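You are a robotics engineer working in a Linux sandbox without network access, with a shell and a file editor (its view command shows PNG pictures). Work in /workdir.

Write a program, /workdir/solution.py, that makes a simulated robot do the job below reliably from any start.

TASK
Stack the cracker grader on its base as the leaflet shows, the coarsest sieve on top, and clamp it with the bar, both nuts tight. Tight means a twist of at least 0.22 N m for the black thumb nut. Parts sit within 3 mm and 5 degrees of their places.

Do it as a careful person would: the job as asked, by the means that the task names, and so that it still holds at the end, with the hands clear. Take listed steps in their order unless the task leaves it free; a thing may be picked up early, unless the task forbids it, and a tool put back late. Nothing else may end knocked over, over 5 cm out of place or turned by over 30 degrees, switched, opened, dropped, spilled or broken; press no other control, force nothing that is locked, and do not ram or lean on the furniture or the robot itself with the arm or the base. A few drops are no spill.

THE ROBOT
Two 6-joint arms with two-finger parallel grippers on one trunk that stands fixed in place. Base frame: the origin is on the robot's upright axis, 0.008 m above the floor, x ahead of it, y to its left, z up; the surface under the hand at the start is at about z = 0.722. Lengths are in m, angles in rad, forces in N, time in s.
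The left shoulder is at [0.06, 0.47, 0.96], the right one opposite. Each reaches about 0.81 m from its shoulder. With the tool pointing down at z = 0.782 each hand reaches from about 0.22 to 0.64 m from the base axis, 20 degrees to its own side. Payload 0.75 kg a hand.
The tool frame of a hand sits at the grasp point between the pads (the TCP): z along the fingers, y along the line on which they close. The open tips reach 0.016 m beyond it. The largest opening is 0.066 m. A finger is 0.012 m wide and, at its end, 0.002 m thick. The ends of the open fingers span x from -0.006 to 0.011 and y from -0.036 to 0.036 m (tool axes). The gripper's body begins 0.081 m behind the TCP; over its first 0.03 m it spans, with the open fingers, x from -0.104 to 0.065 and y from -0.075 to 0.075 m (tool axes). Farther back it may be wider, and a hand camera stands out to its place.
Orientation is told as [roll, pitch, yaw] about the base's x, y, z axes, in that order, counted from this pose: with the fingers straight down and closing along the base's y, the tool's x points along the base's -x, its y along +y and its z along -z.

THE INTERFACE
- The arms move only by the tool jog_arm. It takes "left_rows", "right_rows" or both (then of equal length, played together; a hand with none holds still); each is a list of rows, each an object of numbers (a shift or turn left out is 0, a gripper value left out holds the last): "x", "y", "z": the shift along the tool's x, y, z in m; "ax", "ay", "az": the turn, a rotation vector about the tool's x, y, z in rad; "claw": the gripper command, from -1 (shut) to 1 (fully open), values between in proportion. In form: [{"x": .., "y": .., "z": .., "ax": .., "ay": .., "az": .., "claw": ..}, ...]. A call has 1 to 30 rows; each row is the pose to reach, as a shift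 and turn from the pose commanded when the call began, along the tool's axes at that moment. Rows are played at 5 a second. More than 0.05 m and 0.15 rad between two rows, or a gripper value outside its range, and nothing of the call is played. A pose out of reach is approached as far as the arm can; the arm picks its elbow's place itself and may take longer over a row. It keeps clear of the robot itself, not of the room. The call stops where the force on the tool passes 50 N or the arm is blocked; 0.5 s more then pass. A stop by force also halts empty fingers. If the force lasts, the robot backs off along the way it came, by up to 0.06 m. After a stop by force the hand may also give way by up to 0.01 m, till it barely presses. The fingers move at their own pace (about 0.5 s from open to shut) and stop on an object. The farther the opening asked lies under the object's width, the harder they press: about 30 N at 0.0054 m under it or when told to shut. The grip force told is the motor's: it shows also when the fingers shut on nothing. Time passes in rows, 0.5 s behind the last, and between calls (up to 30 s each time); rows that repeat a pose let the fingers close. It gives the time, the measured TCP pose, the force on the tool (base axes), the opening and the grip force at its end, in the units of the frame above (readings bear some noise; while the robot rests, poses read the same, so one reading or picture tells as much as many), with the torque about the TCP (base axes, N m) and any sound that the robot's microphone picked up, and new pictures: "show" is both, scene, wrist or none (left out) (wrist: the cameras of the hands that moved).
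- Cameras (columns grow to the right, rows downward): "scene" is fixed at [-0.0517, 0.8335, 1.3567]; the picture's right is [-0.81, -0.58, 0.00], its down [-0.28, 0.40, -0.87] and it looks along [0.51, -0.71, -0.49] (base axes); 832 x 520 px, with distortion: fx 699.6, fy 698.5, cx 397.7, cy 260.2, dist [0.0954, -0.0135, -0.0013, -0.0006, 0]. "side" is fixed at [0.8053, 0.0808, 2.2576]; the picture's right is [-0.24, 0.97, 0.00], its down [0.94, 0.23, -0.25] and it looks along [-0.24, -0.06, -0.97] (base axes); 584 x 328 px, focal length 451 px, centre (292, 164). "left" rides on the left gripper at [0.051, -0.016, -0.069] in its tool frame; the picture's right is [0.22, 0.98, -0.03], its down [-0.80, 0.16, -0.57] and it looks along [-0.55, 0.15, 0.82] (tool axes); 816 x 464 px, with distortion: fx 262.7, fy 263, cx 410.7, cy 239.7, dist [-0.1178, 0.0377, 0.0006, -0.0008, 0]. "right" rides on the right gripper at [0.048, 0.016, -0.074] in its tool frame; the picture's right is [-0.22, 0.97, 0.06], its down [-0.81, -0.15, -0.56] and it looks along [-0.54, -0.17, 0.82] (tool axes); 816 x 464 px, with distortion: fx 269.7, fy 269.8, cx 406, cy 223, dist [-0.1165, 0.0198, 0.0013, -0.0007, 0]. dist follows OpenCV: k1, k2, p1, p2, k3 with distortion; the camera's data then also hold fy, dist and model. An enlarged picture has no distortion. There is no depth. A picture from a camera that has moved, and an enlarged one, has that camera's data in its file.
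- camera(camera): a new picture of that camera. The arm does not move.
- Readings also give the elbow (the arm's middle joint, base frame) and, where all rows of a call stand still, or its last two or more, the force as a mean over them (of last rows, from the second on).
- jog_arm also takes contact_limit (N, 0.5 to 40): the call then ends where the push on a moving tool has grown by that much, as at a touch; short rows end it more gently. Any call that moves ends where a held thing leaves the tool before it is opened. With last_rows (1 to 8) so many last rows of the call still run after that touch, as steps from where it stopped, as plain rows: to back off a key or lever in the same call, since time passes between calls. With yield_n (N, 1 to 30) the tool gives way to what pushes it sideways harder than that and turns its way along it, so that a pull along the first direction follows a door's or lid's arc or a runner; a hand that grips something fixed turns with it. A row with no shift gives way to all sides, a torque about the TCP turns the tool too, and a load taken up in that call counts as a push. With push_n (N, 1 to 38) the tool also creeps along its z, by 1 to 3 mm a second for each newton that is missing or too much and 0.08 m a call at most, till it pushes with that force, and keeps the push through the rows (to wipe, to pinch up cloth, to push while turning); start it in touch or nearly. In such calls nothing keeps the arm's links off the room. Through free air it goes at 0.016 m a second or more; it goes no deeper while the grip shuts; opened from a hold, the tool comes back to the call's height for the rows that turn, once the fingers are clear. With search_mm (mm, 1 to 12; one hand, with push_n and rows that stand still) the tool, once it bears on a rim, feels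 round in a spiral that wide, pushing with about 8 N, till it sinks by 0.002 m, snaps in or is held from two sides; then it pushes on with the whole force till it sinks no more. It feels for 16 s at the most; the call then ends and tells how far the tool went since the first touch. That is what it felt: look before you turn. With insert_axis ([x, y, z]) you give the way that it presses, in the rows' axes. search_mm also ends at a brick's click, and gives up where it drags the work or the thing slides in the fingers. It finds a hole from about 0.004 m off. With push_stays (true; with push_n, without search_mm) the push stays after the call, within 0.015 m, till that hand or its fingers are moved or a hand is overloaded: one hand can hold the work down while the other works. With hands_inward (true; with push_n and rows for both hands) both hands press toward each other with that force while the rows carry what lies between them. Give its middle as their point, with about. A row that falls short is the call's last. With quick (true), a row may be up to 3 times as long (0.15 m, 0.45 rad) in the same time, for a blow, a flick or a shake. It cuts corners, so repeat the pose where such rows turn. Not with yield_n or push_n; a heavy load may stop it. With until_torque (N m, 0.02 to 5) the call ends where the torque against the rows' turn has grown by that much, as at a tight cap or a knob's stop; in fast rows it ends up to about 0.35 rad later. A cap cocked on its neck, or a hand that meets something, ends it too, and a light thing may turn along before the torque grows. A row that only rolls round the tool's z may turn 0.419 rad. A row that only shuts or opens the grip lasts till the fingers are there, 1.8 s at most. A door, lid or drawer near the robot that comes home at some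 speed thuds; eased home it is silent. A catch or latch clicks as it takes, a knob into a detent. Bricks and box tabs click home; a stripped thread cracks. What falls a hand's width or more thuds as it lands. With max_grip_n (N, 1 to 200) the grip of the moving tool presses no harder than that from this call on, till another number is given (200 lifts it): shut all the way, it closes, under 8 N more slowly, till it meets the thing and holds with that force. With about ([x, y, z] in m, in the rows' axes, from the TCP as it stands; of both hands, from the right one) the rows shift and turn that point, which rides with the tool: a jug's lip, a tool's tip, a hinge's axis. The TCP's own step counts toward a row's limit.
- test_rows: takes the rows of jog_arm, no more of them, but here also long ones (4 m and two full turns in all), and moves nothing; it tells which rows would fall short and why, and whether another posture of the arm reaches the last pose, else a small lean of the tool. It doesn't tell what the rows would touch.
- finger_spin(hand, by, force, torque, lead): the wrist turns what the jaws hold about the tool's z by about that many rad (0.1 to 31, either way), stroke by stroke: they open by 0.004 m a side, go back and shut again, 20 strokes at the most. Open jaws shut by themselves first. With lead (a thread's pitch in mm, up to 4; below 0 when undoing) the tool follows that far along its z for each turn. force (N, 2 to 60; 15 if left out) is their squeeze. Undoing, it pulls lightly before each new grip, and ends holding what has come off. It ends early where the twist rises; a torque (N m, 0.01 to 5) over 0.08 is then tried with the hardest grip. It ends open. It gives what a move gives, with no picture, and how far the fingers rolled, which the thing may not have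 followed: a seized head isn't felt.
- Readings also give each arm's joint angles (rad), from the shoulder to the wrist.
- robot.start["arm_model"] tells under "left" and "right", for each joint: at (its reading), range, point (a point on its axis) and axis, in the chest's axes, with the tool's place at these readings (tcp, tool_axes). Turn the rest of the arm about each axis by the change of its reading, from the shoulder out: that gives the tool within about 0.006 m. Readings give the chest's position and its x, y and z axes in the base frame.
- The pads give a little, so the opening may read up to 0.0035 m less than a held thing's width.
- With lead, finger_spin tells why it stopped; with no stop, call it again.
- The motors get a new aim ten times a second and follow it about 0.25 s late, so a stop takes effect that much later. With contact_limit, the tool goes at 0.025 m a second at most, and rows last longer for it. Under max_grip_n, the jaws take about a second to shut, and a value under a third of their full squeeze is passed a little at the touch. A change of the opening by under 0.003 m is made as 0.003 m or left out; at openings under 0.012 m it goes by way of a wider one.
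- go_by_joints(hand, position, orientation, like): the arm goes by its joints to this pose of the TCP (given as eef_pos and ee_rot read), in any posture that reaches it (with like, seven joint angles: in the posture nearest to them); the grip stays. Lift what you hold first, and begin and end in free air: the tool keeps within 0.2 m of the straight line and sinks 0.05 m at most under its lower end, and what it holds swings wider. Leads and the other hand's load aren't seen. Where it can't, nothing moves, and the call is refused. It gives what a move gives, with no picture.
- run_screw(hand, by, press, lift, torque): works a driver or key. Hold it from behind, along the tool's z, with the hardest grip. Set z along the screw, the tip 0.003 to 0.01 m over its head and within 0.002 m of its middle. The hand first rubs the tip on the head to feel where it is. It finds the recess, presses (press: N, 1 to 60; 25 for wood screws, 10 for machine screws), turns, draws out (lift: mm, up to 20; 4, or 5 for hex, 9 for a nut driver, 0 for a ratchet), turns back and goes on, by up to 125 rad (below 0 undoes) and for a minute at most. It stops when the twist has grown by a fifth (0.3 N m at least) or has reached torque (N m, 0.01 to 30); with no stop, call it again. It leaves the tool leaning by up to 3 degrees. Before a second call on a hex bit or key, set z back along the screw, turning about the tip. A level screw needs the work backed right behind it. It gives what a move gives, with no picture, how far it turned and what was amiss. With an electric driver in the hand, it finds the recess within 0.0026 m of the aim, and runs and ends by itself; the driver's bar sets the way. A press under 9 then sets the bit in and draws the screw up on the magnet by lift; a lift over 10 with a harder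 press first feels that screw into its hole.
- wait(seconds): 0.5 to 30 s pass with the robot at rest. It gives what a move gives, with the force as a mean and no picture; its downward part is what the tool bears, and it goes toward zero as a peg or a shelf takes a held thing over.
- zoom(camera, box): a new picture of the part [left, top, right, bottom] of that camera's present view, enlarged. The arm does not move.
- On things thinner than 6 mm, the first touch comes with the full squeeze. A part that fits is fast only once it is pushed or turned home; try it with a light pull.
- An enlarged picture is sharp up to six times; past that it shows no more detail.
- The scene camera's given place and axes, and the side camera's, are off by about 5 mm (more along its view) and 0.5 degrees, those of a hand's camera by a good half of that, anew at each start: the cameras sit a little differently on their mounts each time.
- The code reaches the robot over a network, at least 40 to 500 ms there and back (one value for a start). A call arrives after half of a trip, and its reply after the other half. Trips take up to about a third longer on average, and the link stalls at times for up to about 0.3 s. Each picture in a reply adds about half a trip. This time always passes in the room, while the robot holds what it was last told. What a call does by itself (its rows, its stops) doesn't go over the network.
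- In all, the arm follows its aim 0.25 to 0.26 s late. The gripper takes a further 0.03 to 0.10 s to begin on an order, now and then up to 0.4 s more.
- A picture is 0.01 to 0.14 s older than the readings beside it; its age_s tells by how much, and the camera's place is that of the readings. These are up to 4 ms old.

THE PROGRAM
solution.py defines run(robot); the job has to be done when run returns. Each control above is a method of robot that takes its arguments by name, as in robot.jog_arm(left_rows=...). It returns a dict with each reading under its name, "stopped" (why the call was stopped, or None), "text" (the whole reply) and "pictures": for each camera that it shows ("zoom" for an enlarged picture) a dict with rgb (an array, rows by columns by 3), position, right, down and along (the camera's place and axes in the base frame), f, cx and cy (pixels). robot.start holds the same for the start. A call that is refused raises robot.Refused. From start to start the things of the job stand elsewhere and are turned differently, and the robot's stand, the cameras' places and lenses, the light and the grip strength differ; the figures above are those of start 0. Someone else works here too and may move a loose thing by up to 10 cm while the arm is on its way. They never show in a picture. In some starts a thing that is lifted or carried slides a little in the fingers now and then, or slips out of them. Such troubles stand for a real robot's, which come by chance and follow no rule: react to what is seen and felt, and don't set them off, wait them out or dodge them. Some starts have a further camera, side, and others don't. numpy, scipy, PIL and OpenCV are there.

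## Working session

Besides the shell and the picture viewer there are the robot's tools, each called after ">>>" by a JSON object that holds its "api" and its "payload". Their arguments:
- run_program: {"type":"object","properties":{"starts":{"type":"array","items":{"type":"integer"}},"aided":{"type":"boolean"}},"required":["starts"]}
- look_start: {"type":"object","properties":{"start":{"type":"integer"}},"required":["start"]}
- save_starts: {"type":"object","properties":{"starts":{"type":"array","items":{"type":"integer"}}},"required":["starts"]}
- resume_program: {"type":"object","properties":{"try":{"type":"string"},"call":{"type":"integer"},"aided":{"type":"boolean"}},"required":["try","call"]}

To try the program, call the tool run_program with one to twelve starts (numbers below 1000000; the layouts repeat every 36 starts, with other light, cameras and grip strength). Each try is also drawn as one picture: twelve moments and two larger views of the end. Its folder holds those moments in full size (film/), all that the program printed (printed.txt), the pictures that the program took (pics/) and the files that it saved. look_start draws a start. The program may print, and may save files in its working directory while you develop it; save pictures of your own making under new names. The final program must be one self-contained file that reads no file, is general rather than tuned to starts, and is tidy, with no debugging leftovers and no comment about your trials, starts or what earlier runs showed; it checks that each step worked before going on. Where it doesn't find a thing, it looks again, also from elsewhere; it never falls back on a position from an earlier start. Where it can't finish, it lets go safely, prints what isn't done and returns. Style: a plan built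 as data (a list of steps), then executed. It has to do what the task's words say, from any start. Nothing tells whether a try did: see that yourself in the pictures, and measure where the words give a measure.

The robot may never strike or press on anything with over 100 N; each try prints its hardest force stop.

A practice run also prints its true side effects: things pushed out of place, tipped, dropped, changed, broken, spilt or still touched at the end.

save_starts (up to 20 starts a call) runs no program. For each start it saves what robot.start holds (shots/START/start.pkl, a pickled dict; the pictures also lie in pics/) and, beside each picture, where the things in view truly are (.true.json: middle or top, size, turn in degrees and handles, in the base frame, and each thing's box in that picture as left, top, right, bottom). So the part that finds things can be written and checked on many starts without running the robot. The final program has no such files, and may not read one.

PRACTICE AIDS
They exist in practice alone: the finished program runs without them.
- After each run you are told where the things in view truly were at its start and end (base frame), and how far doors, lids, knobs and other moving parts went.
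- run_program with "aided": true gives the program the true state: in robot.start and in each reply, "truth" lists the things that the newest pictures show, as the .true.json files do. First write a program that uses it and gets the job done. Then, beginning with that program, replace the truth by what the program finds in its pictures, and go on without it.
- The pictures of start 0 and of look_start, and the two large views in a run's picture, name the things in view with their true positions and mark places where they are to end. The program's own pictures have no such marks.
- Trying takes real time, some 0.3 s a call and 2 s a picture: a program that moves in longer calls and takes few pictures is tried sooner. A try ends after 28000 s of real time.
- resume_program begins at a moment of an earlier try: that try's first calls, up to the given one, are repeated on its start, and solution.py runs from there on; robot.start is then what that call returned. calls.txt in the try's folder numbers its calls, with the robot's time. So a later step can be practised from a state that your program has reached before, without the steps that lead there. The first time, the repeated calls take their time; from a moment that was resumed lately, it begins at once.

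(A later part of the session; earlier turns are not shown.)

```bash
# How the fingers take each shape, closing along its y (mm): where, between which heights, how wide
# it is there and how far they open around it.
Handle = namedtuple("Handle", "y low top width opening")
HANDLES = {PAN: Handle(61.2, 17, 35, 3, 28), SIEVE: Handle(61.2, 17, 35, 3, 28), LID: Handle(0, 13, 24, 30, 50),
           BAR: Handle(0, 3, 11, 26, 44), NUT: Handle(0, 3, 12, 29.5, 46)}
LEANS, FLIPS = grid(np.arange(-45, 46, 7.5) * DEG, (0, np.pi)).T
NOTCH = 10 * DEG
HOVER = 0.04

Move = namedtuple("Move", "effort arm grip start goal")


def grips_on(thing):
    """The tool's poses in the thing's frame, for every lean and either way round."""
    handle = HANDLES[thing.shape]
    z = handle.low + 6.5 * abs(np.sin(LEANS))
    tips = np.c_[(z - handle.top) * np.tan(LEANS), np.full(len(z), handle.y), z] * thing.scale * MM
    return frame(about(Y, LEANS) @ about(Z, FLIPS) @ FINGERS_DOWN, tips) @ frame(shift=-FINGERTIP)


def has_in_fingers(arm, thing):
    width = HANDLES[thing.shape].width * thing.scale * MM
    return max(width - 5 * MM, 0.6 * MM) < arm.opening < width + 6 * MM


def alike(thing, pose):
    """The poses in which a thing looks the same as in this one, turned clockwise by one notch after another."""
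    return pose @ frame(about(-Z, np.arange(0, 6.28, NOTCH if thing.shape.round else np.pi)))


def efforts(room, arm, thing, pose, height=HOVER, grips=None):
    """How awkward each grip is at each alike pose, when it is reached from `height` above; inf where it cannot be done."""
    tools = alike(thing, pose) @ (grips_on(thing) if grips is None else grips)[:, None]
    postures = arm.ik(raised(tools, np.linspace(0, height, int(height / 0.025) + 2)[:, None, None]))
    slack = arm.slack(postures).min(0)
    usable = (slack > 0) & (np.ptp(postures, axis=0).max(-1) < 1)
    gaps = np.zeros(slack.shape)
    gaps[usable] = room.clearance(arm, postures[:, usable], HANDLES[thing.shape].opening * MM, thing, precise=True).min(0)
    effort = 3 * np.maximum(0.5 - slack, 0) ** 2 + 0.15 * abs(postures[0, ..., 3]) + 3 * np.maximum(1 - gaps / 0.02, 0) ** 2
    return np.where(gaps > 3 * MM, effort, np.inf)


def sweeps(room, arm, nut, pose, grips):
    """How far each grip can turn a nut clockwise from each alike pose."""
    postures = arm.ik(alike(nut, pose) @ grips[:, None])
    easy = efforts(room, arm, nut, raised(pose, -4 * MM), 6 * MM, raised(grips, 4 * MM)) < 1.7
    onward = easy & np.roll(easy, -1, 1) & (abs(np.roll(postures, -1, 1) - postures).max(-1) < 0.4)
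    return NOTCH * np.cumprod([np.roll(onward, -count, 1) for count in range(28)], 0).sum(0)


def best_move(arm, thing, start, take, goal, put):
    """The easiest grip for taking a thing at `start` and putting it at `goal`, given the efforts at both."""
    total = take.min(1) + put.min(1) + 1.5 * LEANS ** 2
    best = total.argmin()
    return Move(total[best], arm, grips_on(thing)[best], alike(thing, start)[take[best].argmin()],
                alike(thing, goal)[put[best].argmin()])
E
cat > src/i_leaflet.py <<'E'
# ---------------------------------------------------------------- the leaflet

def standing_sheets(spots, table):
    """The printed sheets that lean on the table, each as a slab with x to its right and y up its page."""
    random = np.random.default_rng(0)
    spots = spots[(spots[:, 2] > table + 0.05) & (spots[:, 2] < table + 0.3) & (norm(spots[:, :2]) < 1.4)]
    sheets = []
    while len(spots) >= 10:
        a, b, c = spots[random.integers(len(spots), size=(3, 3000))]
        normals = unit(np.cross(b - a, c - a))
        on = (abs(np.einsum("nij,nj->ni", spots - a[:, None], normals)) < 5 * MM) & (norm(spots - a[:, None]) < 0.26)
        on = on[np.argmax(on.sum(1) * (abs(abs(normals[:, 2]) - 0.5) < 0.25))]
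        if on.sum() < 10:
            break
        printed, spots = spots[on], spots[~on]
        middle = printed.mean(0)
        normal = np.linalg.svd(printed - middle)[2][2]
        normal *= np.sign(normal[2])
        right = unit(np.cross(Z, normal))
        up = np.cross(normal, right)
        across = (printed - middle) @ right
        if printed[:, 2].std() > 0.02 and across.std() > 0.03:
            middle += right * (across.max() + across.min()) / 2 + up * ((table - middle[2]) / up[2] + 0.16)
            slab = Shape(boxes=[(np.clip(430 - np.ptp(across) / 2 / MM, 230, 300), 165, -60, 0)])
            sheets.append(Thing("leaflet", slab, frame(np.c_[right, up, normal], middle)))
    return sheets


def upper_colour(sheet, view, things):
    """Whether the yellow or the blue sieve lies on the other in the sheet's pictures; None where it does not tell."""
    points = sheet.at(level_cells((0, 0), (0.46, 0.3)) / CELL)
    seen = view.sees(points.reshape(-1, 3), things).reshape(points.shape[:2])
    if seen.mean() < 0.2:
        return None
    colours = np.log(cv2.GaussianBlur(view.colours(points), (0, 0), 0.7) + 8)
    red, green, blue = np.moveaxis(colours - np.median(colours[seen], 0), -1, 0)
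    is_yellow = seen & (green - blue > 0.3) & (red - green < 0.6 * (green - blue))
    is_blue = seen & (blue - red > 0.25)

    def lying_on(upper, lower):
        return sum(np.sum(upper[:, rise:] & lower[:, :-rise]) for rise in range(4, 10))

    yellow_up, blue_up = lying_on(is_yellow, is_blue), lying_on(is_blue, is_yellow)
    LOG('leaflet',yellow_up,blue_up); im=view.colours(points)[...,::-1]; m=im.copy(); m[is_yellow]=(0,255,255); m[is_blue]=(255,0,0); m[~seen]=0; cv2.imwrite('leaflet.png',np.rot90(np.vstack([im,m])).astype(np.uint8))#DBG
    if max(yellow_up, blue_up) < 2 * min(yellow_up, blue_up) + 150:
        return None
    return "yellow" if yellow_up > blue_up else "blue"
E
cat > src/j_wrench.py <<'E'
# ---------------------------------------------------------------- turning a nut

PITCH = 1.25 * MM
TIGHT, TWIST_AIMED_AT = 0.22, 0.37


class Wrench:
    """A hand around a nut on its stud. It turns the nut in strokes about the stud, so it may lean."""

    def __init__(self, room, arm, nut, axis, lowest):
        self.arm, self.nut, self.axis, self.lowest = arm, nut, axis, lowest
        self.hold = inv(arm.pose) @ nut.pose
        self.sweep = sweeps(room, arm, nut, axis, inv(self.hold)[None])[0, 0]
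        self.loose = (HANDLES[NUT].width * nut.scale + 10) * MM
        self.angle, self.height = 0, axis[2, 3]
        LOG('wrench',arm.name,'sweep',round(self.sweep/DEG),'lean',round(180-tilt_of(arm.pose)/DEG),'gap',round((self.height-lowest)*1000,1))#DBG
        if self.sweep < 1.5 * NOTCH:
            raise Trouble(f"the {arm.name} hand has no room to turn the nut")

    @property
    def turn_left(self):
        """How far the nut is from the bar, in rad, if it has followed every stroke."""
        return (self.height - self.lowest) / (PITCH * self.nut.scale) * 2 * np.pi

    def swing(self, angle, opening, speed):
        """Set the fingers and go round to an angle; gives the torque about the stud that holds the hand back."""
        angles = np.linspace(self.angle, angle, int(abs(angle - self.angle) / 0.12) + 2)[1:]
        axis = raised(self.axis, max(self.height, self.lowest) - self.axis[2, 3])
        self.arm.follow(self.arm.ik(axis @ frame(about(-Z, angles)) @ inv(self.hold)), speed, opening > 0, opening)
        self.angle, self.nut.pose = angle, axis
        force, torque = (self.arm.reply[self.arm.name + key] for key in ("_force", "_torque"))
        LOG('swing %.2f left %.1f open %.1f T %.2f %.2f'%(angle,self.turn_left,self.arm.opening*1000,torque[2],torque[2] + np.cross(self.arm.pose[:3, 3] - self.nut.place, force)[2]),step_to(axis,self.arm.pose@self.hold)[:3]*1000,TRUE(self.nut))#DBG
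        return torque[2] + np.cross(self.arm.pose[:3, 3] - self.nut.place, force)[2]

    def stroke(self, by, speed):
        """Turn the nut by that much at the most, going back for a new grip first where the sweep is used up."""
        if self.angle > self.sweep - 0.14:
            self.swing(0, self.loose, 1.6)
        by = min(by, self.sweep - self.angle)
        self.height -= by / (2 * np.pi) * PITCH * self.nut.scale
        torque = self.swing(self.angle + by, 0, speed)
        if not has_in_fingers(self.arm, self.nut):
            raise Trouble("the fingers have lost the nut")
        return torque

    def run_down(self, until_left):
        while self.turn_left > until_left + 0.1:
            self.stroke(self.turn_left - until_left, 1.3)

    def idle_torque(self):
        """What the end of the last stroke takes with open fingers."""
        angle = self.angle
        self.swing(max(angle - 0.3, 0), self.loose, 1)
        return self.swing(angle, self.loose, 1)

    def tighten(self):
        """Turn on in short strokes until the nut is tight, but no more, as the base would follow; gives the twist."""
        torques, step, firm = [], 0.3, 0
        while self.turn_left > -20:
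            torques.append(self.stroke(step, 1))
            twist = 0
            if firm or len(torques) < 2 or torques[-1] > np.median(torques) + 0.13:
                twist = torques[-1] - self.idle_torque()
                LOG('twist %.2f'%twist)#DBG
            firm = firm + 1 if twist > 0.16 else 0
            if twist > TWIST_AIMED_AT or firm > 3:
                return twist
            step = np.clip(TWIST_AIMED_AT + 0.1 - twist, 0.13, 0.3)
        return 0
E
cat > src/k_job.py <<'E'
# ---------------------------------------------------------------- the job

# A part's place on the base (mm): along the line of the posts, its foot's height, and how far above that it first touches.
Seat = namedtuple("Seat", "x z entry")
LAYER_SEATS = [Seat(0, 45.7 + 28 * layer, 7) for layer in range(5)]
BAR_SEAT = Seat(0, 184, 22)
NUT_ON_STUD, NUT_ON_BAR = 204.5, 196.3

TABLE_HEIGHTS = np.arange(0.7, 0.765, 0.008)
TABLE_MIDDLE, TABLE_HALF = (0.5, 0.05), (0.32, 0.75)
LOOSE_DOUBT = doubt_of(3 * MM, 4 * MM, 0.05, 0.03)


class Job:
    """What is known of the grader, and the steps that put it together. A step raises Trouble where it
    did not work, and may then be taken again."""

    def __init__(self, robot):
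        self.arms = [Arm(robot, name) for name in ("left", "right")]
        self.room = Room(self.arms, TABLE_HEIGHTS[-1])
        self.things = self.room.things
        self.base = Thing("base", BASE)
        self.layers = [Thing("pan", PAN), Thing("fine sieve", SIEVE, colour="blue"),
                       Thing("medium sieve", SIEVE, colour="yellow"), Thing("coarse sieve", SIEVE, colour="red"),
                       Thing("lid", LID, colour="black")]
        self.bar = Thing("bar", BAR)
        self.nuts = [Thing("nut", NUT, colour="black") for _ in range(2)]
        self.seats, self.nut_for, self.taken_from, self.astray = {}, {}, {}, set()
        self.survey, self.surveys, self.spots, self.sheets, self.ground = [], 0, None, [], []

    # ---- looking

    def look_around(self):
        """Pictures of the whole table, from other postures each time."""
        random, views = np.random.default_rng(self.surveys), []
        for arm in self.arms:
            self.room.rest(arm)
        for arm in self.arms:
            for posture in SURVEY + bool(self.surveys) * random.uniform(-1, 1, SURVEY.shape) * [0.1, 0, 0, 0.15, 0.1, 0.3]:
                arm.follow([on_side(arm, posture)], 1.3)
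                views.append(self.room.photo(arm))
            arm.follow([on_side(arm, REST)], 1.3)
        self.surveys += 1
        return views

    def nearest_arm(self, place):
        return min(self.arms, key=lambda arm: norm(arm.shoulder - place))

    def calibrate(self):
        for arm in self.arms:
            arm.aim_anew()
            arm.follow([arm.q + [0, -0.15, 0, 0, 0.1, 0], on_side(arm, REST)])
        self.survey += self.look_around()
        self.spots, doubt = calibrate(self.arms, self.survey)
        LOG('calibrated',len(self.spots),round(doubt*1000,2))#DBG
        if doubt > 1.3 * MM:
            raise Trouble("the pictures do not tell where the hands are")

    def search_for_base(self, views):
        """Find the base's ring anywhere on the table, then the line of its posts."""
        ring = Thing("ring", RING, scale=self.base.scale, colour="black")
        doubt = doubt_of(2 * MM, 4 * MM, size=0.04)
        if self.seats:
            top = [part for part in self.layers if part in self.seats][-1]
            found = find(top, doubt_of(3 * MM, MM), views, [], TABLE_MIDDLE, TABLE_HALF, [top.place[2]])
            ring.pose = raised(top.pose, self.base.place[2] - top.place[2])
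        else:
            found = find(ring, doubt, views, [], TABLE_MIDDLE, TABLE_HALF, TABLE_HEIGHTS)
        if not found:
            return False
        options = []
        for yaw in np.arange(0, 180, 15) * DEG:
            self.base.pose, self.base.scale = ring.pose @ frame(about(Z, yaw)), ring.scale
            options.append((search(self.base, doubt_of(tilt=0.005, turn=0.08), views, []), self.base.pose))
        self.base.pose = max(options, key=lambda option: option[0])[1]
        self.follow_base()
        return recognise(self.base, doubt_of(2 * MM, 2 * MM, 0.01, 0.02, 0.02), views, list(self.seats))

    def find_base(self):
        if not self.search_for_base(self.survey):
            self.survey = self.look_around()
            raise Trouble("the base is not to be seen")
        self.room.table = self.base.place[2]
        self.sheets = standing_sheets(self.spots, self.room.table)
        self.room.obstacles += self.sheets
        self.things.append(self.base)
        self.ground += list(self.base.at(grid((-90, 90), (-65, 65), [0])))

    def search_for(self, part, views, middle, half, heights=(MM, BOARD + MM)):
        """Find a loose part; it is taken to lie level unless it clearly rests on an edge."""
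        if not find(part, LOOSE_DOUBT, views, self.things, middle, half, self.room.table + np.array(heights)):
            return False
        turn = part.pose[:3, :3]
        if not part.shape.round:
            along = unit(turn[:, 0] * [1, 1, abs(turn[2, 0]) > 1.5 * DEG])
            turn = np.c_[along, unit(np.cross(Z, along)), unit(np.cross(along, np.cross(Z, along)))]
        elif tilt_of(part.pose) * part.radius < 4.5 * MM:
            turn = np.eye(3)
        part.pose = frame(turn, part.at(Z * part.shape.face / MM)) @ frame(shift=-Z * part.shape.face * part.scale)
        LOG('found',part.name,part.place*1000,round(tilt_of(part.pose)/DEG,1),TRUE(part))#DBG
        return True

    def find_parts(self):
        for part in [*self.layers[::-1], self.bar, *self.nuts]:
            if part not in self.things:
                part.scale = self.base.scale
                if not self.search_for(part, self.survey, TABLE_MIDDLE, TABLE_HALF):
                    self.survey = self.look_around()
                    raise Trouble(f"the {part.name} is not to be seen")
                self.things.append(part)
                self.ground.append(part.place)

    def read_leaflet(self):
        for distance, elevation in ((0.4, 0.7), (0.3, 1.0), (0.5, 0.45)):
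            for sheet in sorted(self.sheets, key=lambda sheet: norm(sheet.place - self.base.place)):
                points = sheet.at(grid((-200, -100, 0, 100, 200), (-130, -50, 30, 110), [5]))
                arm = self.nearest_arm(sheet.place)
                self.room.travel(arm, self.room.vantage(arm, points, distance, elevation, facing=sheet.pose[:3, 2]))
                upper = upper_colour(sheet, self.room.photo(arm, points), self.things)
                if upper:
                    self.layers[1:3] = sorted(self.layers[1:3], key=lambda sieve: sieve.colour == upper)
                    return
        self.survey += self.look_around()
        self.sheets = standing_sheets(calibrate(self.arms, self.survey)[0], self.room.table)
        self.room.obstacles[1:] = self.sheets
        raise Trouble("the leaflet does not show the sieves' order")

    def seat_pose(self, seat, like=None):
        """The pose of a part on a seat, turned about the base's axis as the pose `like` is."""
        yaw = 0 if like is None else yaw_of(inv(self.base.pose) @ like)
        if seat == BAR_SEAT:
            yaw = np.pi * np.round(yaw / np.pi)
        return frame(self.base.pose[:3, :3] @ about(Z, yaw), self.base.at([seat.x, 0, seat.z]))

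    def follow_base(self):
        for part, seat in self.seats.items():
            part.pose = self.seat_pose(seat)

    def measure_base(self, size=0.0):
        """Look at the base closely, from three sides; where it is gone, look for it."""
        free = [arm for arm in self.arms if not arm.held]
        for _ in range(2):
            views = self.room.look([free[0], free[-1], free[0]], self.base.outline, 0.28, 0.5, self.base)
            for aside, turn in ((2 * MM, 0.02), (8 * MM, 0.1)):
                if recognise(self.base, doubt_of(aside, MM, 0.006, turn, size), views, self.things):
                    for thing in self.things:
                        thing.scale = self.base.scale
                    self.follow_base()
                    self.astray.discard(self.base)
                    LOG('base',self.base.place*1000,self.base.pose[:2,2]/DEG,round(yaw_of(self.base.pose)/DEG,1),round(self.base.scale,4),TRUE(self.base))#DBG
                    return
            self.put_back()
            free = self.arms
            if not self.search_for_base(self.look_around()):
                break
        raise Trouble("the base is not to be seen")

    def find_again(self, part):
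        """Look for a part where it was, then around there, then all over the table."""
        arm = self.nearest_arm(part.place)
        for hand in self.arms:
            self.room.rest(hand)
        arm.open_to(WIDEST)
        around = np.r_[part.place[:2], self.room.table] + grid((-0.15, 0, 0.15), (-0.15, 0, 0.15), [0.02])
        views = self.room.look([arm] * 3, np.vstack([around, part.place]), 0.3, 1.1, part)
        raised_up = part.place[2] > self.room.table + 0.03
        anywhere = np.arange(0.02, self.base.height, 0.012)
        if not (raised_up and recognise(part, LOOSE_DOUBT, views, self.things) or self.search_for(part, views, part.place, 0.16)):
            views += self.look_around()
            if not (self.search_for(part, views, TABLE_MIDDLE, TABLE_HALF) or self.search_for(part, views, part.place, 0.25, anywhere)):
                raise Trouble(f"the {part.name} is not to be seen")
        self.astray.discard(part)

    def gauge(self, arm, part, seat, looks):
        """Measure a part at the base against the base, in the arm's picture and in the other hand's from `looks`
        new places (with none, from where it is). Gives how far it is from its seat: aside, above and in tilt."""
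        other, small = self.room.other(arm), part.shape is NUT
        points = np.vstack([part.outline, raised(part.pose, -0.02)[:3, 3]])
        if not small:
            points = np.vstack([points, self.base.outline[self.base.local(self.base.outline)[:, 2] > (seat.z - 60) * MM]])
        views = self.room.look([other] * looks, points, *((0.16, 0.2) if small else (0.22, 0.5)), part)
        views = (views or [self.room.photo(other, points)]) + [self.room.photo(arm, points if small else None)]
        base_doubt, poses = doubt_of(MM, 0.3 * MM, 0.001, 0.005), (self.base.pose, part.pose)
        for doubt in (doubt_of(1.5 * MM, 1.5 * MM, 0.025, 0.015), doubt_of(5 * MM, 5 * MM, 0.12, 0.04)):
            search(self.base, 1.5 * base_doubt, views, self.things)
            self.follow_base()
            search(part, doubt, views, self.things)
            matches = refine({self.base: base_doubt, part: doubt}, views, self.things, 2 * VIEW_DOUBT)
            miss = step_to(self.seat_pose(seat, part.pose), part.pose)
            LOG('gauge',part.name,np.array(matches),'base',step_to(poses[0],self.base.pose)[[0,1,2,5]]*1000,'part',step_to(poses[1],part.pose)*1000,'miss',miss*1000)#DBG
            if min(matches) > 0.45:
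                self.follow_base()
                if arm.held:
                    arm.hold = inv(arm.pose) @ part.pose
                return norm(miss[:2]), miss[2], norm(miss[3:])
            self.base.pose, part.pose = poses
        self.astray.add(self.base)
        raise Trouble(f"the {part.name} and the base are not seen where they should be")

    # ---- taking and putting

    def reach_for(self, arm, part, grip):
        """Bring the open fingers around a part, looking at it on the way."""
        arm.open_to(HANDLES[part.shape].opening * MM)
        self.room.travel(arm, arm.ik(raised(part.pose @ grip, HOVER)))
        for height, doubt in ((0.6 * HOVER, doubt_of(2.5 * MM, 1.5 * MM, 0, 0.02)), (0, doubt_of(MM, 0.7 * MM, 0, 0.01))):
            view = self.room.photo(arm, part.at(grid((-25, 25), (-25, 25), [5])) if part.shape is NUT else None)
            if not recognise(part, doubt, [view], self.things, by_colour=height > 0 and part not in self.seats):
                self.astray.add(part)
                raise Trouble(f"the {part.name} is not where it was")
            if height:
                arm.glide(raised(part.pose @ grip, height))
                arm.settle(raised(part.pose @ grip, height), within=1.5 * MM)
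                arm.glide(part.pose @ grip)
        miss = arm.settle(part.pose @ grip, within=0.8 * MM)
        LOG('around',part.name,step_to(part.pose@grip,arm.pose)*1000)#DBG
        if miss > 3 * MM:
            self.astray.add(part)
            raise Trouble(f"the fingers do not get around the {part.name}")

    def take(self, part, move):
        arm, part.pose = move.arm, move.start
        LOG('take',part.name,arm.name,'effort %.2f'%move.effort,'lean',round(180-tilt_of(move.grip)/DEG))#DBG
        self.reach_for(arm, part, move.grip)
        if part.place[2] < self.room.table + 0.03:
            self.taken_from[part] = part.pose
        self.astray.add(part)
        arm.open_to(0)
        LOG('shut',round(arm.opening*1000,1))#DBG
        if not has_in_fingers(arm, part):
            raise Trouble(f"the fingers missed the {part.name}")
        arm.held, arm.hold = part, inv(arm.pose) @ part.pose
        arm.glide(raised(arm.pose, 0.03))
        self.check_hold(arm)

    def check_hold(self, arm):
        """See that the part is still in the fingers, and how it lies in them."""
        part = arm.held
        if not has_in_fingers(arm, part):
            raise Trouble(f"the {part.name} slipped out of the fingers")
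        view = self.room.photo(arm, part.outline if part.shape is NUT else None)
        for doubt in (doubt_of(2.5 * MM, 1.5 * MM, 0.005, 0.02), doubt_of(5 * MM, 5 * MM, 0.1, 0.05)):
            if recognise(part, doubt, [view], self.things, by_colour=False):
                arm.hold = inv(arm.pose) @ part.pose
                return

    def let_go(self, arm, part):
        arm.ease()
        arm.held = None
        arm.open_to((HANDLES[part.shape].width * part.scale + 13) * MM)
        arm.glide(raised(arm.pose, 0.03))

    def set_down(self, arm, place):
        """Lower the held part onto the table or a board, whichever it meets."""
        part = arm.held
        self.room.travel(arm, arm.ik(raised(place, 0.03) @ inv(arm.hold)))
        self.check_hold(arm)
        arm.settle(raised(place, 0.022), arm.hold, within=1.5 * MM, span=part.radius)
        for height in np.arange(0.006, -0.02, -0.005):
            arm.glide(raised(place, height) @ inv(arm.hold), learn=False)
            LOG('lower',round(height*1000),step_to(place,part.pose)*1000)#DBG
            if part.place[2] > place[2, 3] + height + 4 * MM:
                break
        self.let_go(arm, part)
        part.pose = frame(about(Z, yaw_of(part.pose)), part.place)
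        LOG('set down',part.place*1000,TRUE(part))#DBG
        views = [self.room.photo(arm)] + self.room.look([arm], part.at(grid((-30, 30), (-30, 30), [0])) if part.shape is NUT
                                                        else part.outline, 0.22, 0.8, part)
        if self.search_for(part, views, part.place, 0.03, [part.place[2] - self.room.table]):
            self.astray.discard(part)

    def put_back(self):
        for arm in self.arms:
            if arm.held:
                part, place = arm.held, self.taken_from[arm.held]
                place = frame(about(Z, yaw_of(place)), place[:3, 3])
                self.set_down(arm, alike(part, place)[efforts(self.room, arm, part, place, grips=inv(arm.hold)[None]).argmin()])

    def free_places(self, part):
        """Places between the arms where the table is free and the pictures show no edge, each with a cost."""
        middle = np.array([0.42, 0, self.room.table + BOARD / 2])
        cells = level_cells(middle, 0.4) + Z * middle[2]
        views = self.room.look(self.arms, middle + grid((-0.15, 0, 0.15), (-0.25, 0, 0.25), [0]), 0.4, 1.2)
        edges, shown = chart(views, cells, self.things)
        rough = np.where(shown, ndimage.gaussian_filter(abs(edges), 1), 0.55)
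        hull = cv2.convexHull(np.array(self.ground, np.float32)[:, :2].copy())
        sole = grid(*[np.arange(-0.12, 0.12, 4 * MM)] * 2, [6 * MM])
        sole = sole[(norm(sole) - part.radius if part.shape.round else part.shape.distance(sole / part.scale)) < 8 * MM]
        places = []
        for x, y, yaw in grid(np.arange(-0.2, 0.2, 0.015), np.arange(-0.24, 0.25, 0.015),
                              [0] if part.shape.round else np.arange(0, 180, 20) * DEG):
            place = frame(about(Z, yaw), middle + [x, y, 0])
            points = carry(place, sole)
            roughness = rough[tuple(np.round((points - cells[0, 0])[:, :2] / CELL).astype(int).T)].max()
            outside = -cv2.pointPolygonTest(hull, tuple(place[:2, 3]), True)
            if outside < (roughness < 0.4) * np.ptp(sole[:, 1]) / 2:
                gap = min(thing.distance(points).min() for thing in self.things if thing is not part)
                far = sum(max(norm(place[:2, 3] - arm.shoulder[:2]) - 0.52, 0) ** 2 for arm in self.arms)
                if gap > 2 * MM:
                    cost = (8 if part.shape is NUT else 2) * roughness ** 2 + 0.5 * max(1 - gap / 0.015, 0)
                    places.append((cost + 50 * far + max(1 - gap / 0.05, 0), cost, place))
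        chosen = []
        for _, cost, place in sorted(places, key=lambda option: option[0]):
            if len(chosen) < (30 if part.shape.round else 150) and all(
                    norm(place[:3, 3] - other[:3, 3]) > 0.025 or place[0, 0] != other[0, 0] for _, other in chosen):
                chosen.append((cost, place))
        im=cv2.cvtColor((rough*400).clip(0,255).astype(np.uint8),8); [cv2.circle(im,tuple(((p[1::-1,3]-cells[0,0,1::-1])/CELL).astype(int).tolist()),2,(0,255-min(255,int(c*200)),255),-1) for c,p in chosen]; cv2.imwrite(f'rough{self.arms[0].robot.n}.png',im[::-1,::-1])#DBG
        return chosen

    def moves_to(self, part, seat):
        """For each arm: the efforts of its grips at a seat."""
        goal, found = self.seat_pose(seat), {}
        for arm in self.arms:
            found[arm] = efforts(self.room, arm, part, goal, seat.entry * MM + 0.02)
            if part.shape is NUT:
                sweep = sweeps(self.room, arm, part, goal, grips_on(part))
                found[arm] += np.where(sweep > 3.5 * NOTCH, 0.4 / np.clip(sweep, NOTCH, 3), np.inf)
        return goal, found

    def fetch(self, part, seat):
        """Take a part with an arm that reaches its seat; where none does, the other arm passes it on over the table."""
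        for passed in (False, True):
            if part in self.astray:
                self.find_again(part)
            goal, puts = self.moves_to(part, seat)
            takes = {arm: efforts(self.room, arm, part, part.pose) for arm in self.arms}
            move = min((best_move(arm, part, part.pose, takes[arm], goal, puts[arm]) for arm in self.arms), key=effort_of)
            least, relay = move.effort, None
            if least > 2.3 and not passed:
                for cost, place in self.free_places(part):
                    there = {arm: efforts(self.room, arm, part, place) for arm in self.arms}
                    for giver, taker in (self.arms, self.arms[::-1]):
                        first = best_move(giver, part, part.pose, takes[giver], place, there[giver])
                        total = cost + first.effort + best_move(taker, part, place, there[taker], goal, puts[taker]).effort
                        if total < least:
                            least, relay = total, first
                LOG('relay? direct %.2f best %.2f'%(move.effort,least),relay and relay.goal[:3,3])#DBG
            if np.isinf(least):
                self.astray.add(part)
                raise Trouble(f"no hand can bring the {part.name} to its place")
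            self.take(part, relay or move)
            if not relay:
                return
            self.set_down(relay.arm, relay.goal)

    def lower_onto(self, part, seat):
        """Bring a part onto its seat and keep hold of it; gives the arm."""
        if self.base in self.astray:
            self.measure_base()
        if not any(arm.held for arm in self.arms):
            self.fetch(part, seat)
        arm, = [arm for arm in self.arms if arm.held]
        entry, on_stud = seat.entry * part.scale * MM, part not in self.layers
        grips = inv(arm.hold)[None]
        effort = efforts(self.room, arm, part, self.seat_pose(seat), entry + 0.015, grips)[0]
        if part.shape is NUT:
            effort += 0.4 / np.clip(sweeps(self.room, arm, part, self.seat_pose(seat), grips)[0], 0.01, 3)
        if np.isinf(effort.min()):
            self.put_back()
            raise Trouble(f"the {part.name} lies badly in the fingers")
        turned = alike(part, self.seat_pose(seat))[effort.argmin()]

        def above(height):
            return raised(self.seat_pose(seat, turned), height)

        self.room.travel(arm, arm.ik(above(entry + 0.015) @ inv(arm.hold)))
        self.check_hold(arm)
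        for _ in range(3):
            arm.glide(above(entry + 7 * MM) @ inv(arm.hold))
            self.gauge(arm, part, seat, 1 + on_stud)
            arm.glide(above(entry + 3 * MM) @ inv(arm.hold))
            miss=arm.settle(above(entry + 2 * MM), arm.hold, within=(0.5 if on_stud else 0.8) * MM, span=max(0.7 * part.radius, 0.03), tries=14)
            LOG('settled',step_to(above(entry+.002),part.pose)*1000)#DBG
            for depth in (9 * MM, entry + 3 * MM)[entry < 0.01:]:
                arm.glide(above(entry - depth) @ inv(arm.hold), learn=False)
                LOG('down',step_to(above(0),part.pose)*1000)#DBG
                if part.place[2] > above(entry)[2, 3] - 3 * MM:
                    break
            aside, height, tilt = self.gauge(arm, part, seat, 0)
            if aside < (1.3 if part.shape is NUT else 4) * MM and height < (1.2 if part.shape is NUT else 2.5) * MM:
                return arm
            arm.glide(raised(arm.pose, entry + 0.01 - height))
        self.put_back()
        raise Trouble(f"the {part.name} does not go onto its place")

    def sits(self, part, seat):
        miss = step_to(self.seat_pose(seat, part.pose), part.pose)
        return norm(miss[:2]) < 4 * MM and abs(miss[2]) < 2 * MM and norm(miss[3:]) < 2.5 * DEG

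    def fit(self, part, seat):
        if part in self.astray and not any(arm.held for arm in self.arms):
            self.find_again(part)
        if not self.sits(part, seat):
            arm = self.lower_onto(part, seat)
            self.let_go(arm, part)
            self.gauge(arm, part, seat, 0)
        LOG('fitted',part.name,TRUE(part),TRUE(self.base))#DBG
        if not self.sits(part, seat):
            raise Trouble(f"the {part.name} does not sit right")
        self.seats[part] = seat
        self.astray.discard(part)

    def stack(self, layer):
        self.fit(self.layers[layer], LAYER_SEATS[layer])

    def lay_bar(self):
        self.fit(self.bar, BAR_SEAT)

    def wrench(self, arm, nut, x):
        axis = self.seat_pose(Seat(x, NUT_ON_BAR, 0), nut.pose)
        return Wrench(self.room, arm, nut, frame(axis[:3, :3], nut.place), axis[2, 3])

    def start_nut(self, x):
        """Set a nut on the stud at x and give it half a turn."""
        seat = Seat(x, NUT_ON_STUD, 1.5)
        spare = [nut for nut in self.nuts if nut not in self.seats]
        nut = self.nut_for.setdefault(x, min(spare, key=lambda nut: norm(nut.place - self.seat_pose(seat)[:3, 3])))
        if nut in self.astray and not any(arm.held for arm in self.arms):
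            self.find_again(nut)
        if norm(nut.place - self.seat_pose(seat)[:3, 3]) > 3 * MM:
            arm = self.lower_onto(nut, seat)
            wrench = self.wrench(arm, nut, x)
            arm.held = None
            wrench.height -= 1.5 * MM
            wrench.run_down(wrench.turn_left - np.pi)
            self.let_go(arm, nut)
            nut.pose = raised(nut.pose, 1.5 * MM)
            aside, height, tilt = self.gauge(arm, nut, seat, 0)
            if aside > 2 * MM or tilt > 8 * DEG:
                raise Trouble("the nut has not taken the thread")
        self.seats[nut] = Seat(x, self.base.local(nut.place)[2] / MM, 0)
        self.astray.discard(nut)

    def measure_nut(self, nut):
        """See how high a nut stands on its stud."""
        seat = self.seats.pop(nut)
        try:
            self.gauge(self.room.other(self.nearest_arm(nut.place)), nut, seat, 2)
        finally:
            self.seats[nut] = seat._replace(z=self.base.local(nut.place)[2] / MM)

    def tighten_nut(self, x):
        nut = self.nut_for[x]
        if self.astray & {self.base, nut}:
            self.measure_base()
            self.measure_nut(nut)
            self.astray.discard(nut)
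        moves = []
        for arm in self.arms:
            take = efforts(self.room, arm, nut, nut.pose) + 3 / (sweeps(self.room, arm, nut, self.seat_pose(Seat(x, NUT_ON_BAR + 4, 0)), grips_on(nut)) + 0.01)
            moves.append(best_move(arm, nut, nut.pose, take, nut.pose, np.zeros_like(take)))
        _, arm, grip, nut.pose, _ = min(moves, key=effort_of)
        self.room.rest(self.room.other(arm))
        self.reach_for(arm, nut, grip)
        wrench = self.wrench(arm, nut, x)
        wrench.lowest = wrench.height - (self.seats[nut].z - NUT_ON_BAR) * nut.scale * MM
        self.astray.add(self.base)
        try:
            wrench.run_down(6)
            twist = wrench.tighten()
        finally:
            self.seats[nut] = Seat(x, NUT_ON_BAR + max(wrench.height - wrench.lowest, 0) / MM, 0)
        self.let_go(arm, nut)
        self.measure_base()
        self.measure_nut(nut)
        LOG('tightened %.2f z %.2f'%(twist,self.seats[nut].z),TRUE(nut),TRUE(self.base))#DBG
        if twist < TIGHT + 0.04 or self.seats[nut].z > NUT_ON_BAR + 1.2:
            raise Trouble("the nut is not tight on the bar")

    # ---- after trouble, and at the end

    def recover(self):
        """Note what has left the fingers, and free the hands."""
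        for arm in self.arms:
            arm.send([arm.aim])
            if arm.held and not has_in_fingers(arm, arm.held):
                arm.held.pose = frame(shift=[*arm.held.place[:2], self.room.table])
                arm.held = None
            if not arm.held:
                arm.open_to(min(arm.opening + 0.012, WIDEST))
            if self.room.clearance(arm, arm.q, arm.opening, arm.held) < 0.02:
                arm.glide(raised(arm.pose, 0.03))

    def withdraw(self):
        self.put_back()
        for arm in self.arms:
            self.room.travel(arm, on_side(arm, REST))


def effort_of(move):
    return move.effort
E
cat > src/l_plan.py <<'E'
# ---------------------------------------------------------------- the plan

Step = namedtuple("Step", "words action arguments", defaults=[()])
PLAN = [
    Step("calibrate the arms", Job.calibrate),
    Step("find the base", Job.find_base),
    Step("find the parts", Job.find_parts),
    Step("read the sieves' order from the leaflet", Job.read_leaflet),
    Step("measure the base", Job.measure_base, [0.015]),
    Step("set the pan on the base", Job.stack, [0]),
    Step("set the first sieve on the pan", Job.stack, [1]),
    Step("set the second sieve on the first", Job.stack, [2]),
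    Step("set the coarse sieve on top", Job.stack, [3]),
    Step("put the lid on", Job.stack, [4]),
    Step("lay the bar over the studs", Job.lay_bar),
    Step("start the first nut", Job.start_nut, [POST]),
    Step("tighten the first nut", Job.tighten_nut, [POST]),
    Step("start the second nut", Job.start_nut, [-POST]),
    Step("tighten the second nut", Job.tighten_nut, [-POST]),
]
WITHDRAWAL = Step("take the hands away", Job.withdraw)
ATTEMPTS = 5


def carry_out(step, job, robot):
    """Take a step, again after trouble; whether it worked."""
    for attempt in range(ATTEMPTS):
        try:
            step.action(job, *step.arguments)
            return True
        except (Trouble, robot.Refused) as trouble:
            print(f"Trouble at '{step.words}': {trouble}")
            _tb.print_exc(-3,file=_sys.stdout) if 'reach' in str(trouble) or 'way' in str(trouble) else 0#DBG
            with contextlib.suppress(Trouble, robot.Refused):
                job.recover()
    return False


def run(robot):
    job, left = Job(robot), list(PLAN)
    while left and carry_out(left[0], job, robot):
        left.pop(0)
    if not carry_out(WITHDRAWAL, job, robot):
        left.append(WITHDRAWAL)
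    print("Not done: " + "; ".join(step.words for step in left) if left else "The grader is stacked and clamped.")
E
sed -i 's/^import copy/import contextlib\nimport copy/' src/a_geometry.py
cat > dev/dbg.py <<'E'
_R=[None]; _DN=[0]
def LOG(*a):
    r=_R[0]; s=' '.join(np.array2string(x,precision=1,separator=' ',sign='-') if isinstance(x,np.ndarray) and abs(x).max()>1.001 else str(x) for x in a)
    print(' ',r.n if r else 0,round(r.last['time']) if r else 0,' '.join(s.split()).replace('[ ','['))
def TRUE(t):
    r=_R[0]
    if not r or not r.truth: return ''
    key={'base':'grader base'}.get(t.name,t.name); c=[x for x in r.truth if key in x['name'] and 'yaw' in x]
    if not c: return 'T?'
    x=min(c,key=lambda x:norm(np.array(x['centre'])-t.place)); return 'T(%d %d %d y%d t%d%s)'%(*np.round(np.array(x['centre'])*1000),x['yaw'],x['tilt'],' s%.3f'%(sum(x['size'])/.556) if t.name=='base' else '')
def DRAW(views,movers,things):
    if len(views)>4: return
    _DN[0]+=1; ims=[cv2.resize(draw(v,movers,things),(816,460)) for v in views]
    cv2.imwrite(f'd{_R[0].n:04d}_{_DN[0]:03d}.jpg',np.hstack(ims),[1,85])
def _steps(job,robot,first):
    for i in range(first,len(PLAN)):
        print('STEP',i,PLAN[i].words,robot.n,round(robot.last['time']),'cpu',round(_time.process_time()))
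        if i>=3:
            sv=job.survey; job.survey=[]; save(job,f'step{i}.pkl'); job.survey=sv
        if not carry_out(PLAN[i],job,robot): print('GAVE UP'); break
    else: print('DONE',robot.n,round(robot.last['time']))
    carry_out(WITHDRAWAL,job,robot)
RESUME=None
@harness
def run(robot):
    if RESUME:
        d=f'/workdir/runs/{RESUME[0]}/'; _R[0]=robot=Recorder(robot,_pk.load(open(d+'rec.pkl','rb'))); robot.n=RESUME[2]
        _steps(restore(d+f'step{RESUME[1]}.pkl',robot),robot,RESUME[1])
    else:
        _R[0]=robot=Recorder(robot); _steps(Job(robot),robot,0)
E
python3 - <<'E'
s=open('/workdir/dev/tools.py').read(); open('/workdir/dev/tools_old.py','w').write(s)
a=s.index('def state'); b=s.index('def names'); c=s.index('def resume')
open('/workdir/dev/tools.py','w').write(s[s.index('def draw'):a]+s[b:c])
E
cat > dev/mk <<'E'
#!/bin/bash
# mk [run step]  -> solution.py with harness; prints the call to resume from
cd /workdir; python3 dev/build.py dev/rec.py dev/tools.py dev/dbg.py
if [ -n "$1" ]; then n=$(grep "^STEP $2 " runs/$1/log.txt | awk '{print $(NF-3)}'); sed -i "s/^RESUME=None/RESUME=('$1',$2,$n)/" solution.py; echo resume $1 call $n; fi
python3 -m py_compile solution.py
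E
chmod +x dev/mk; dev/mk; python3 -m pyflakes dev/sol.py 2>&1 | grep -v -E "LOG|TRUE|DRAW" | head
```

```text
python3.13: No module named pyflakes
```

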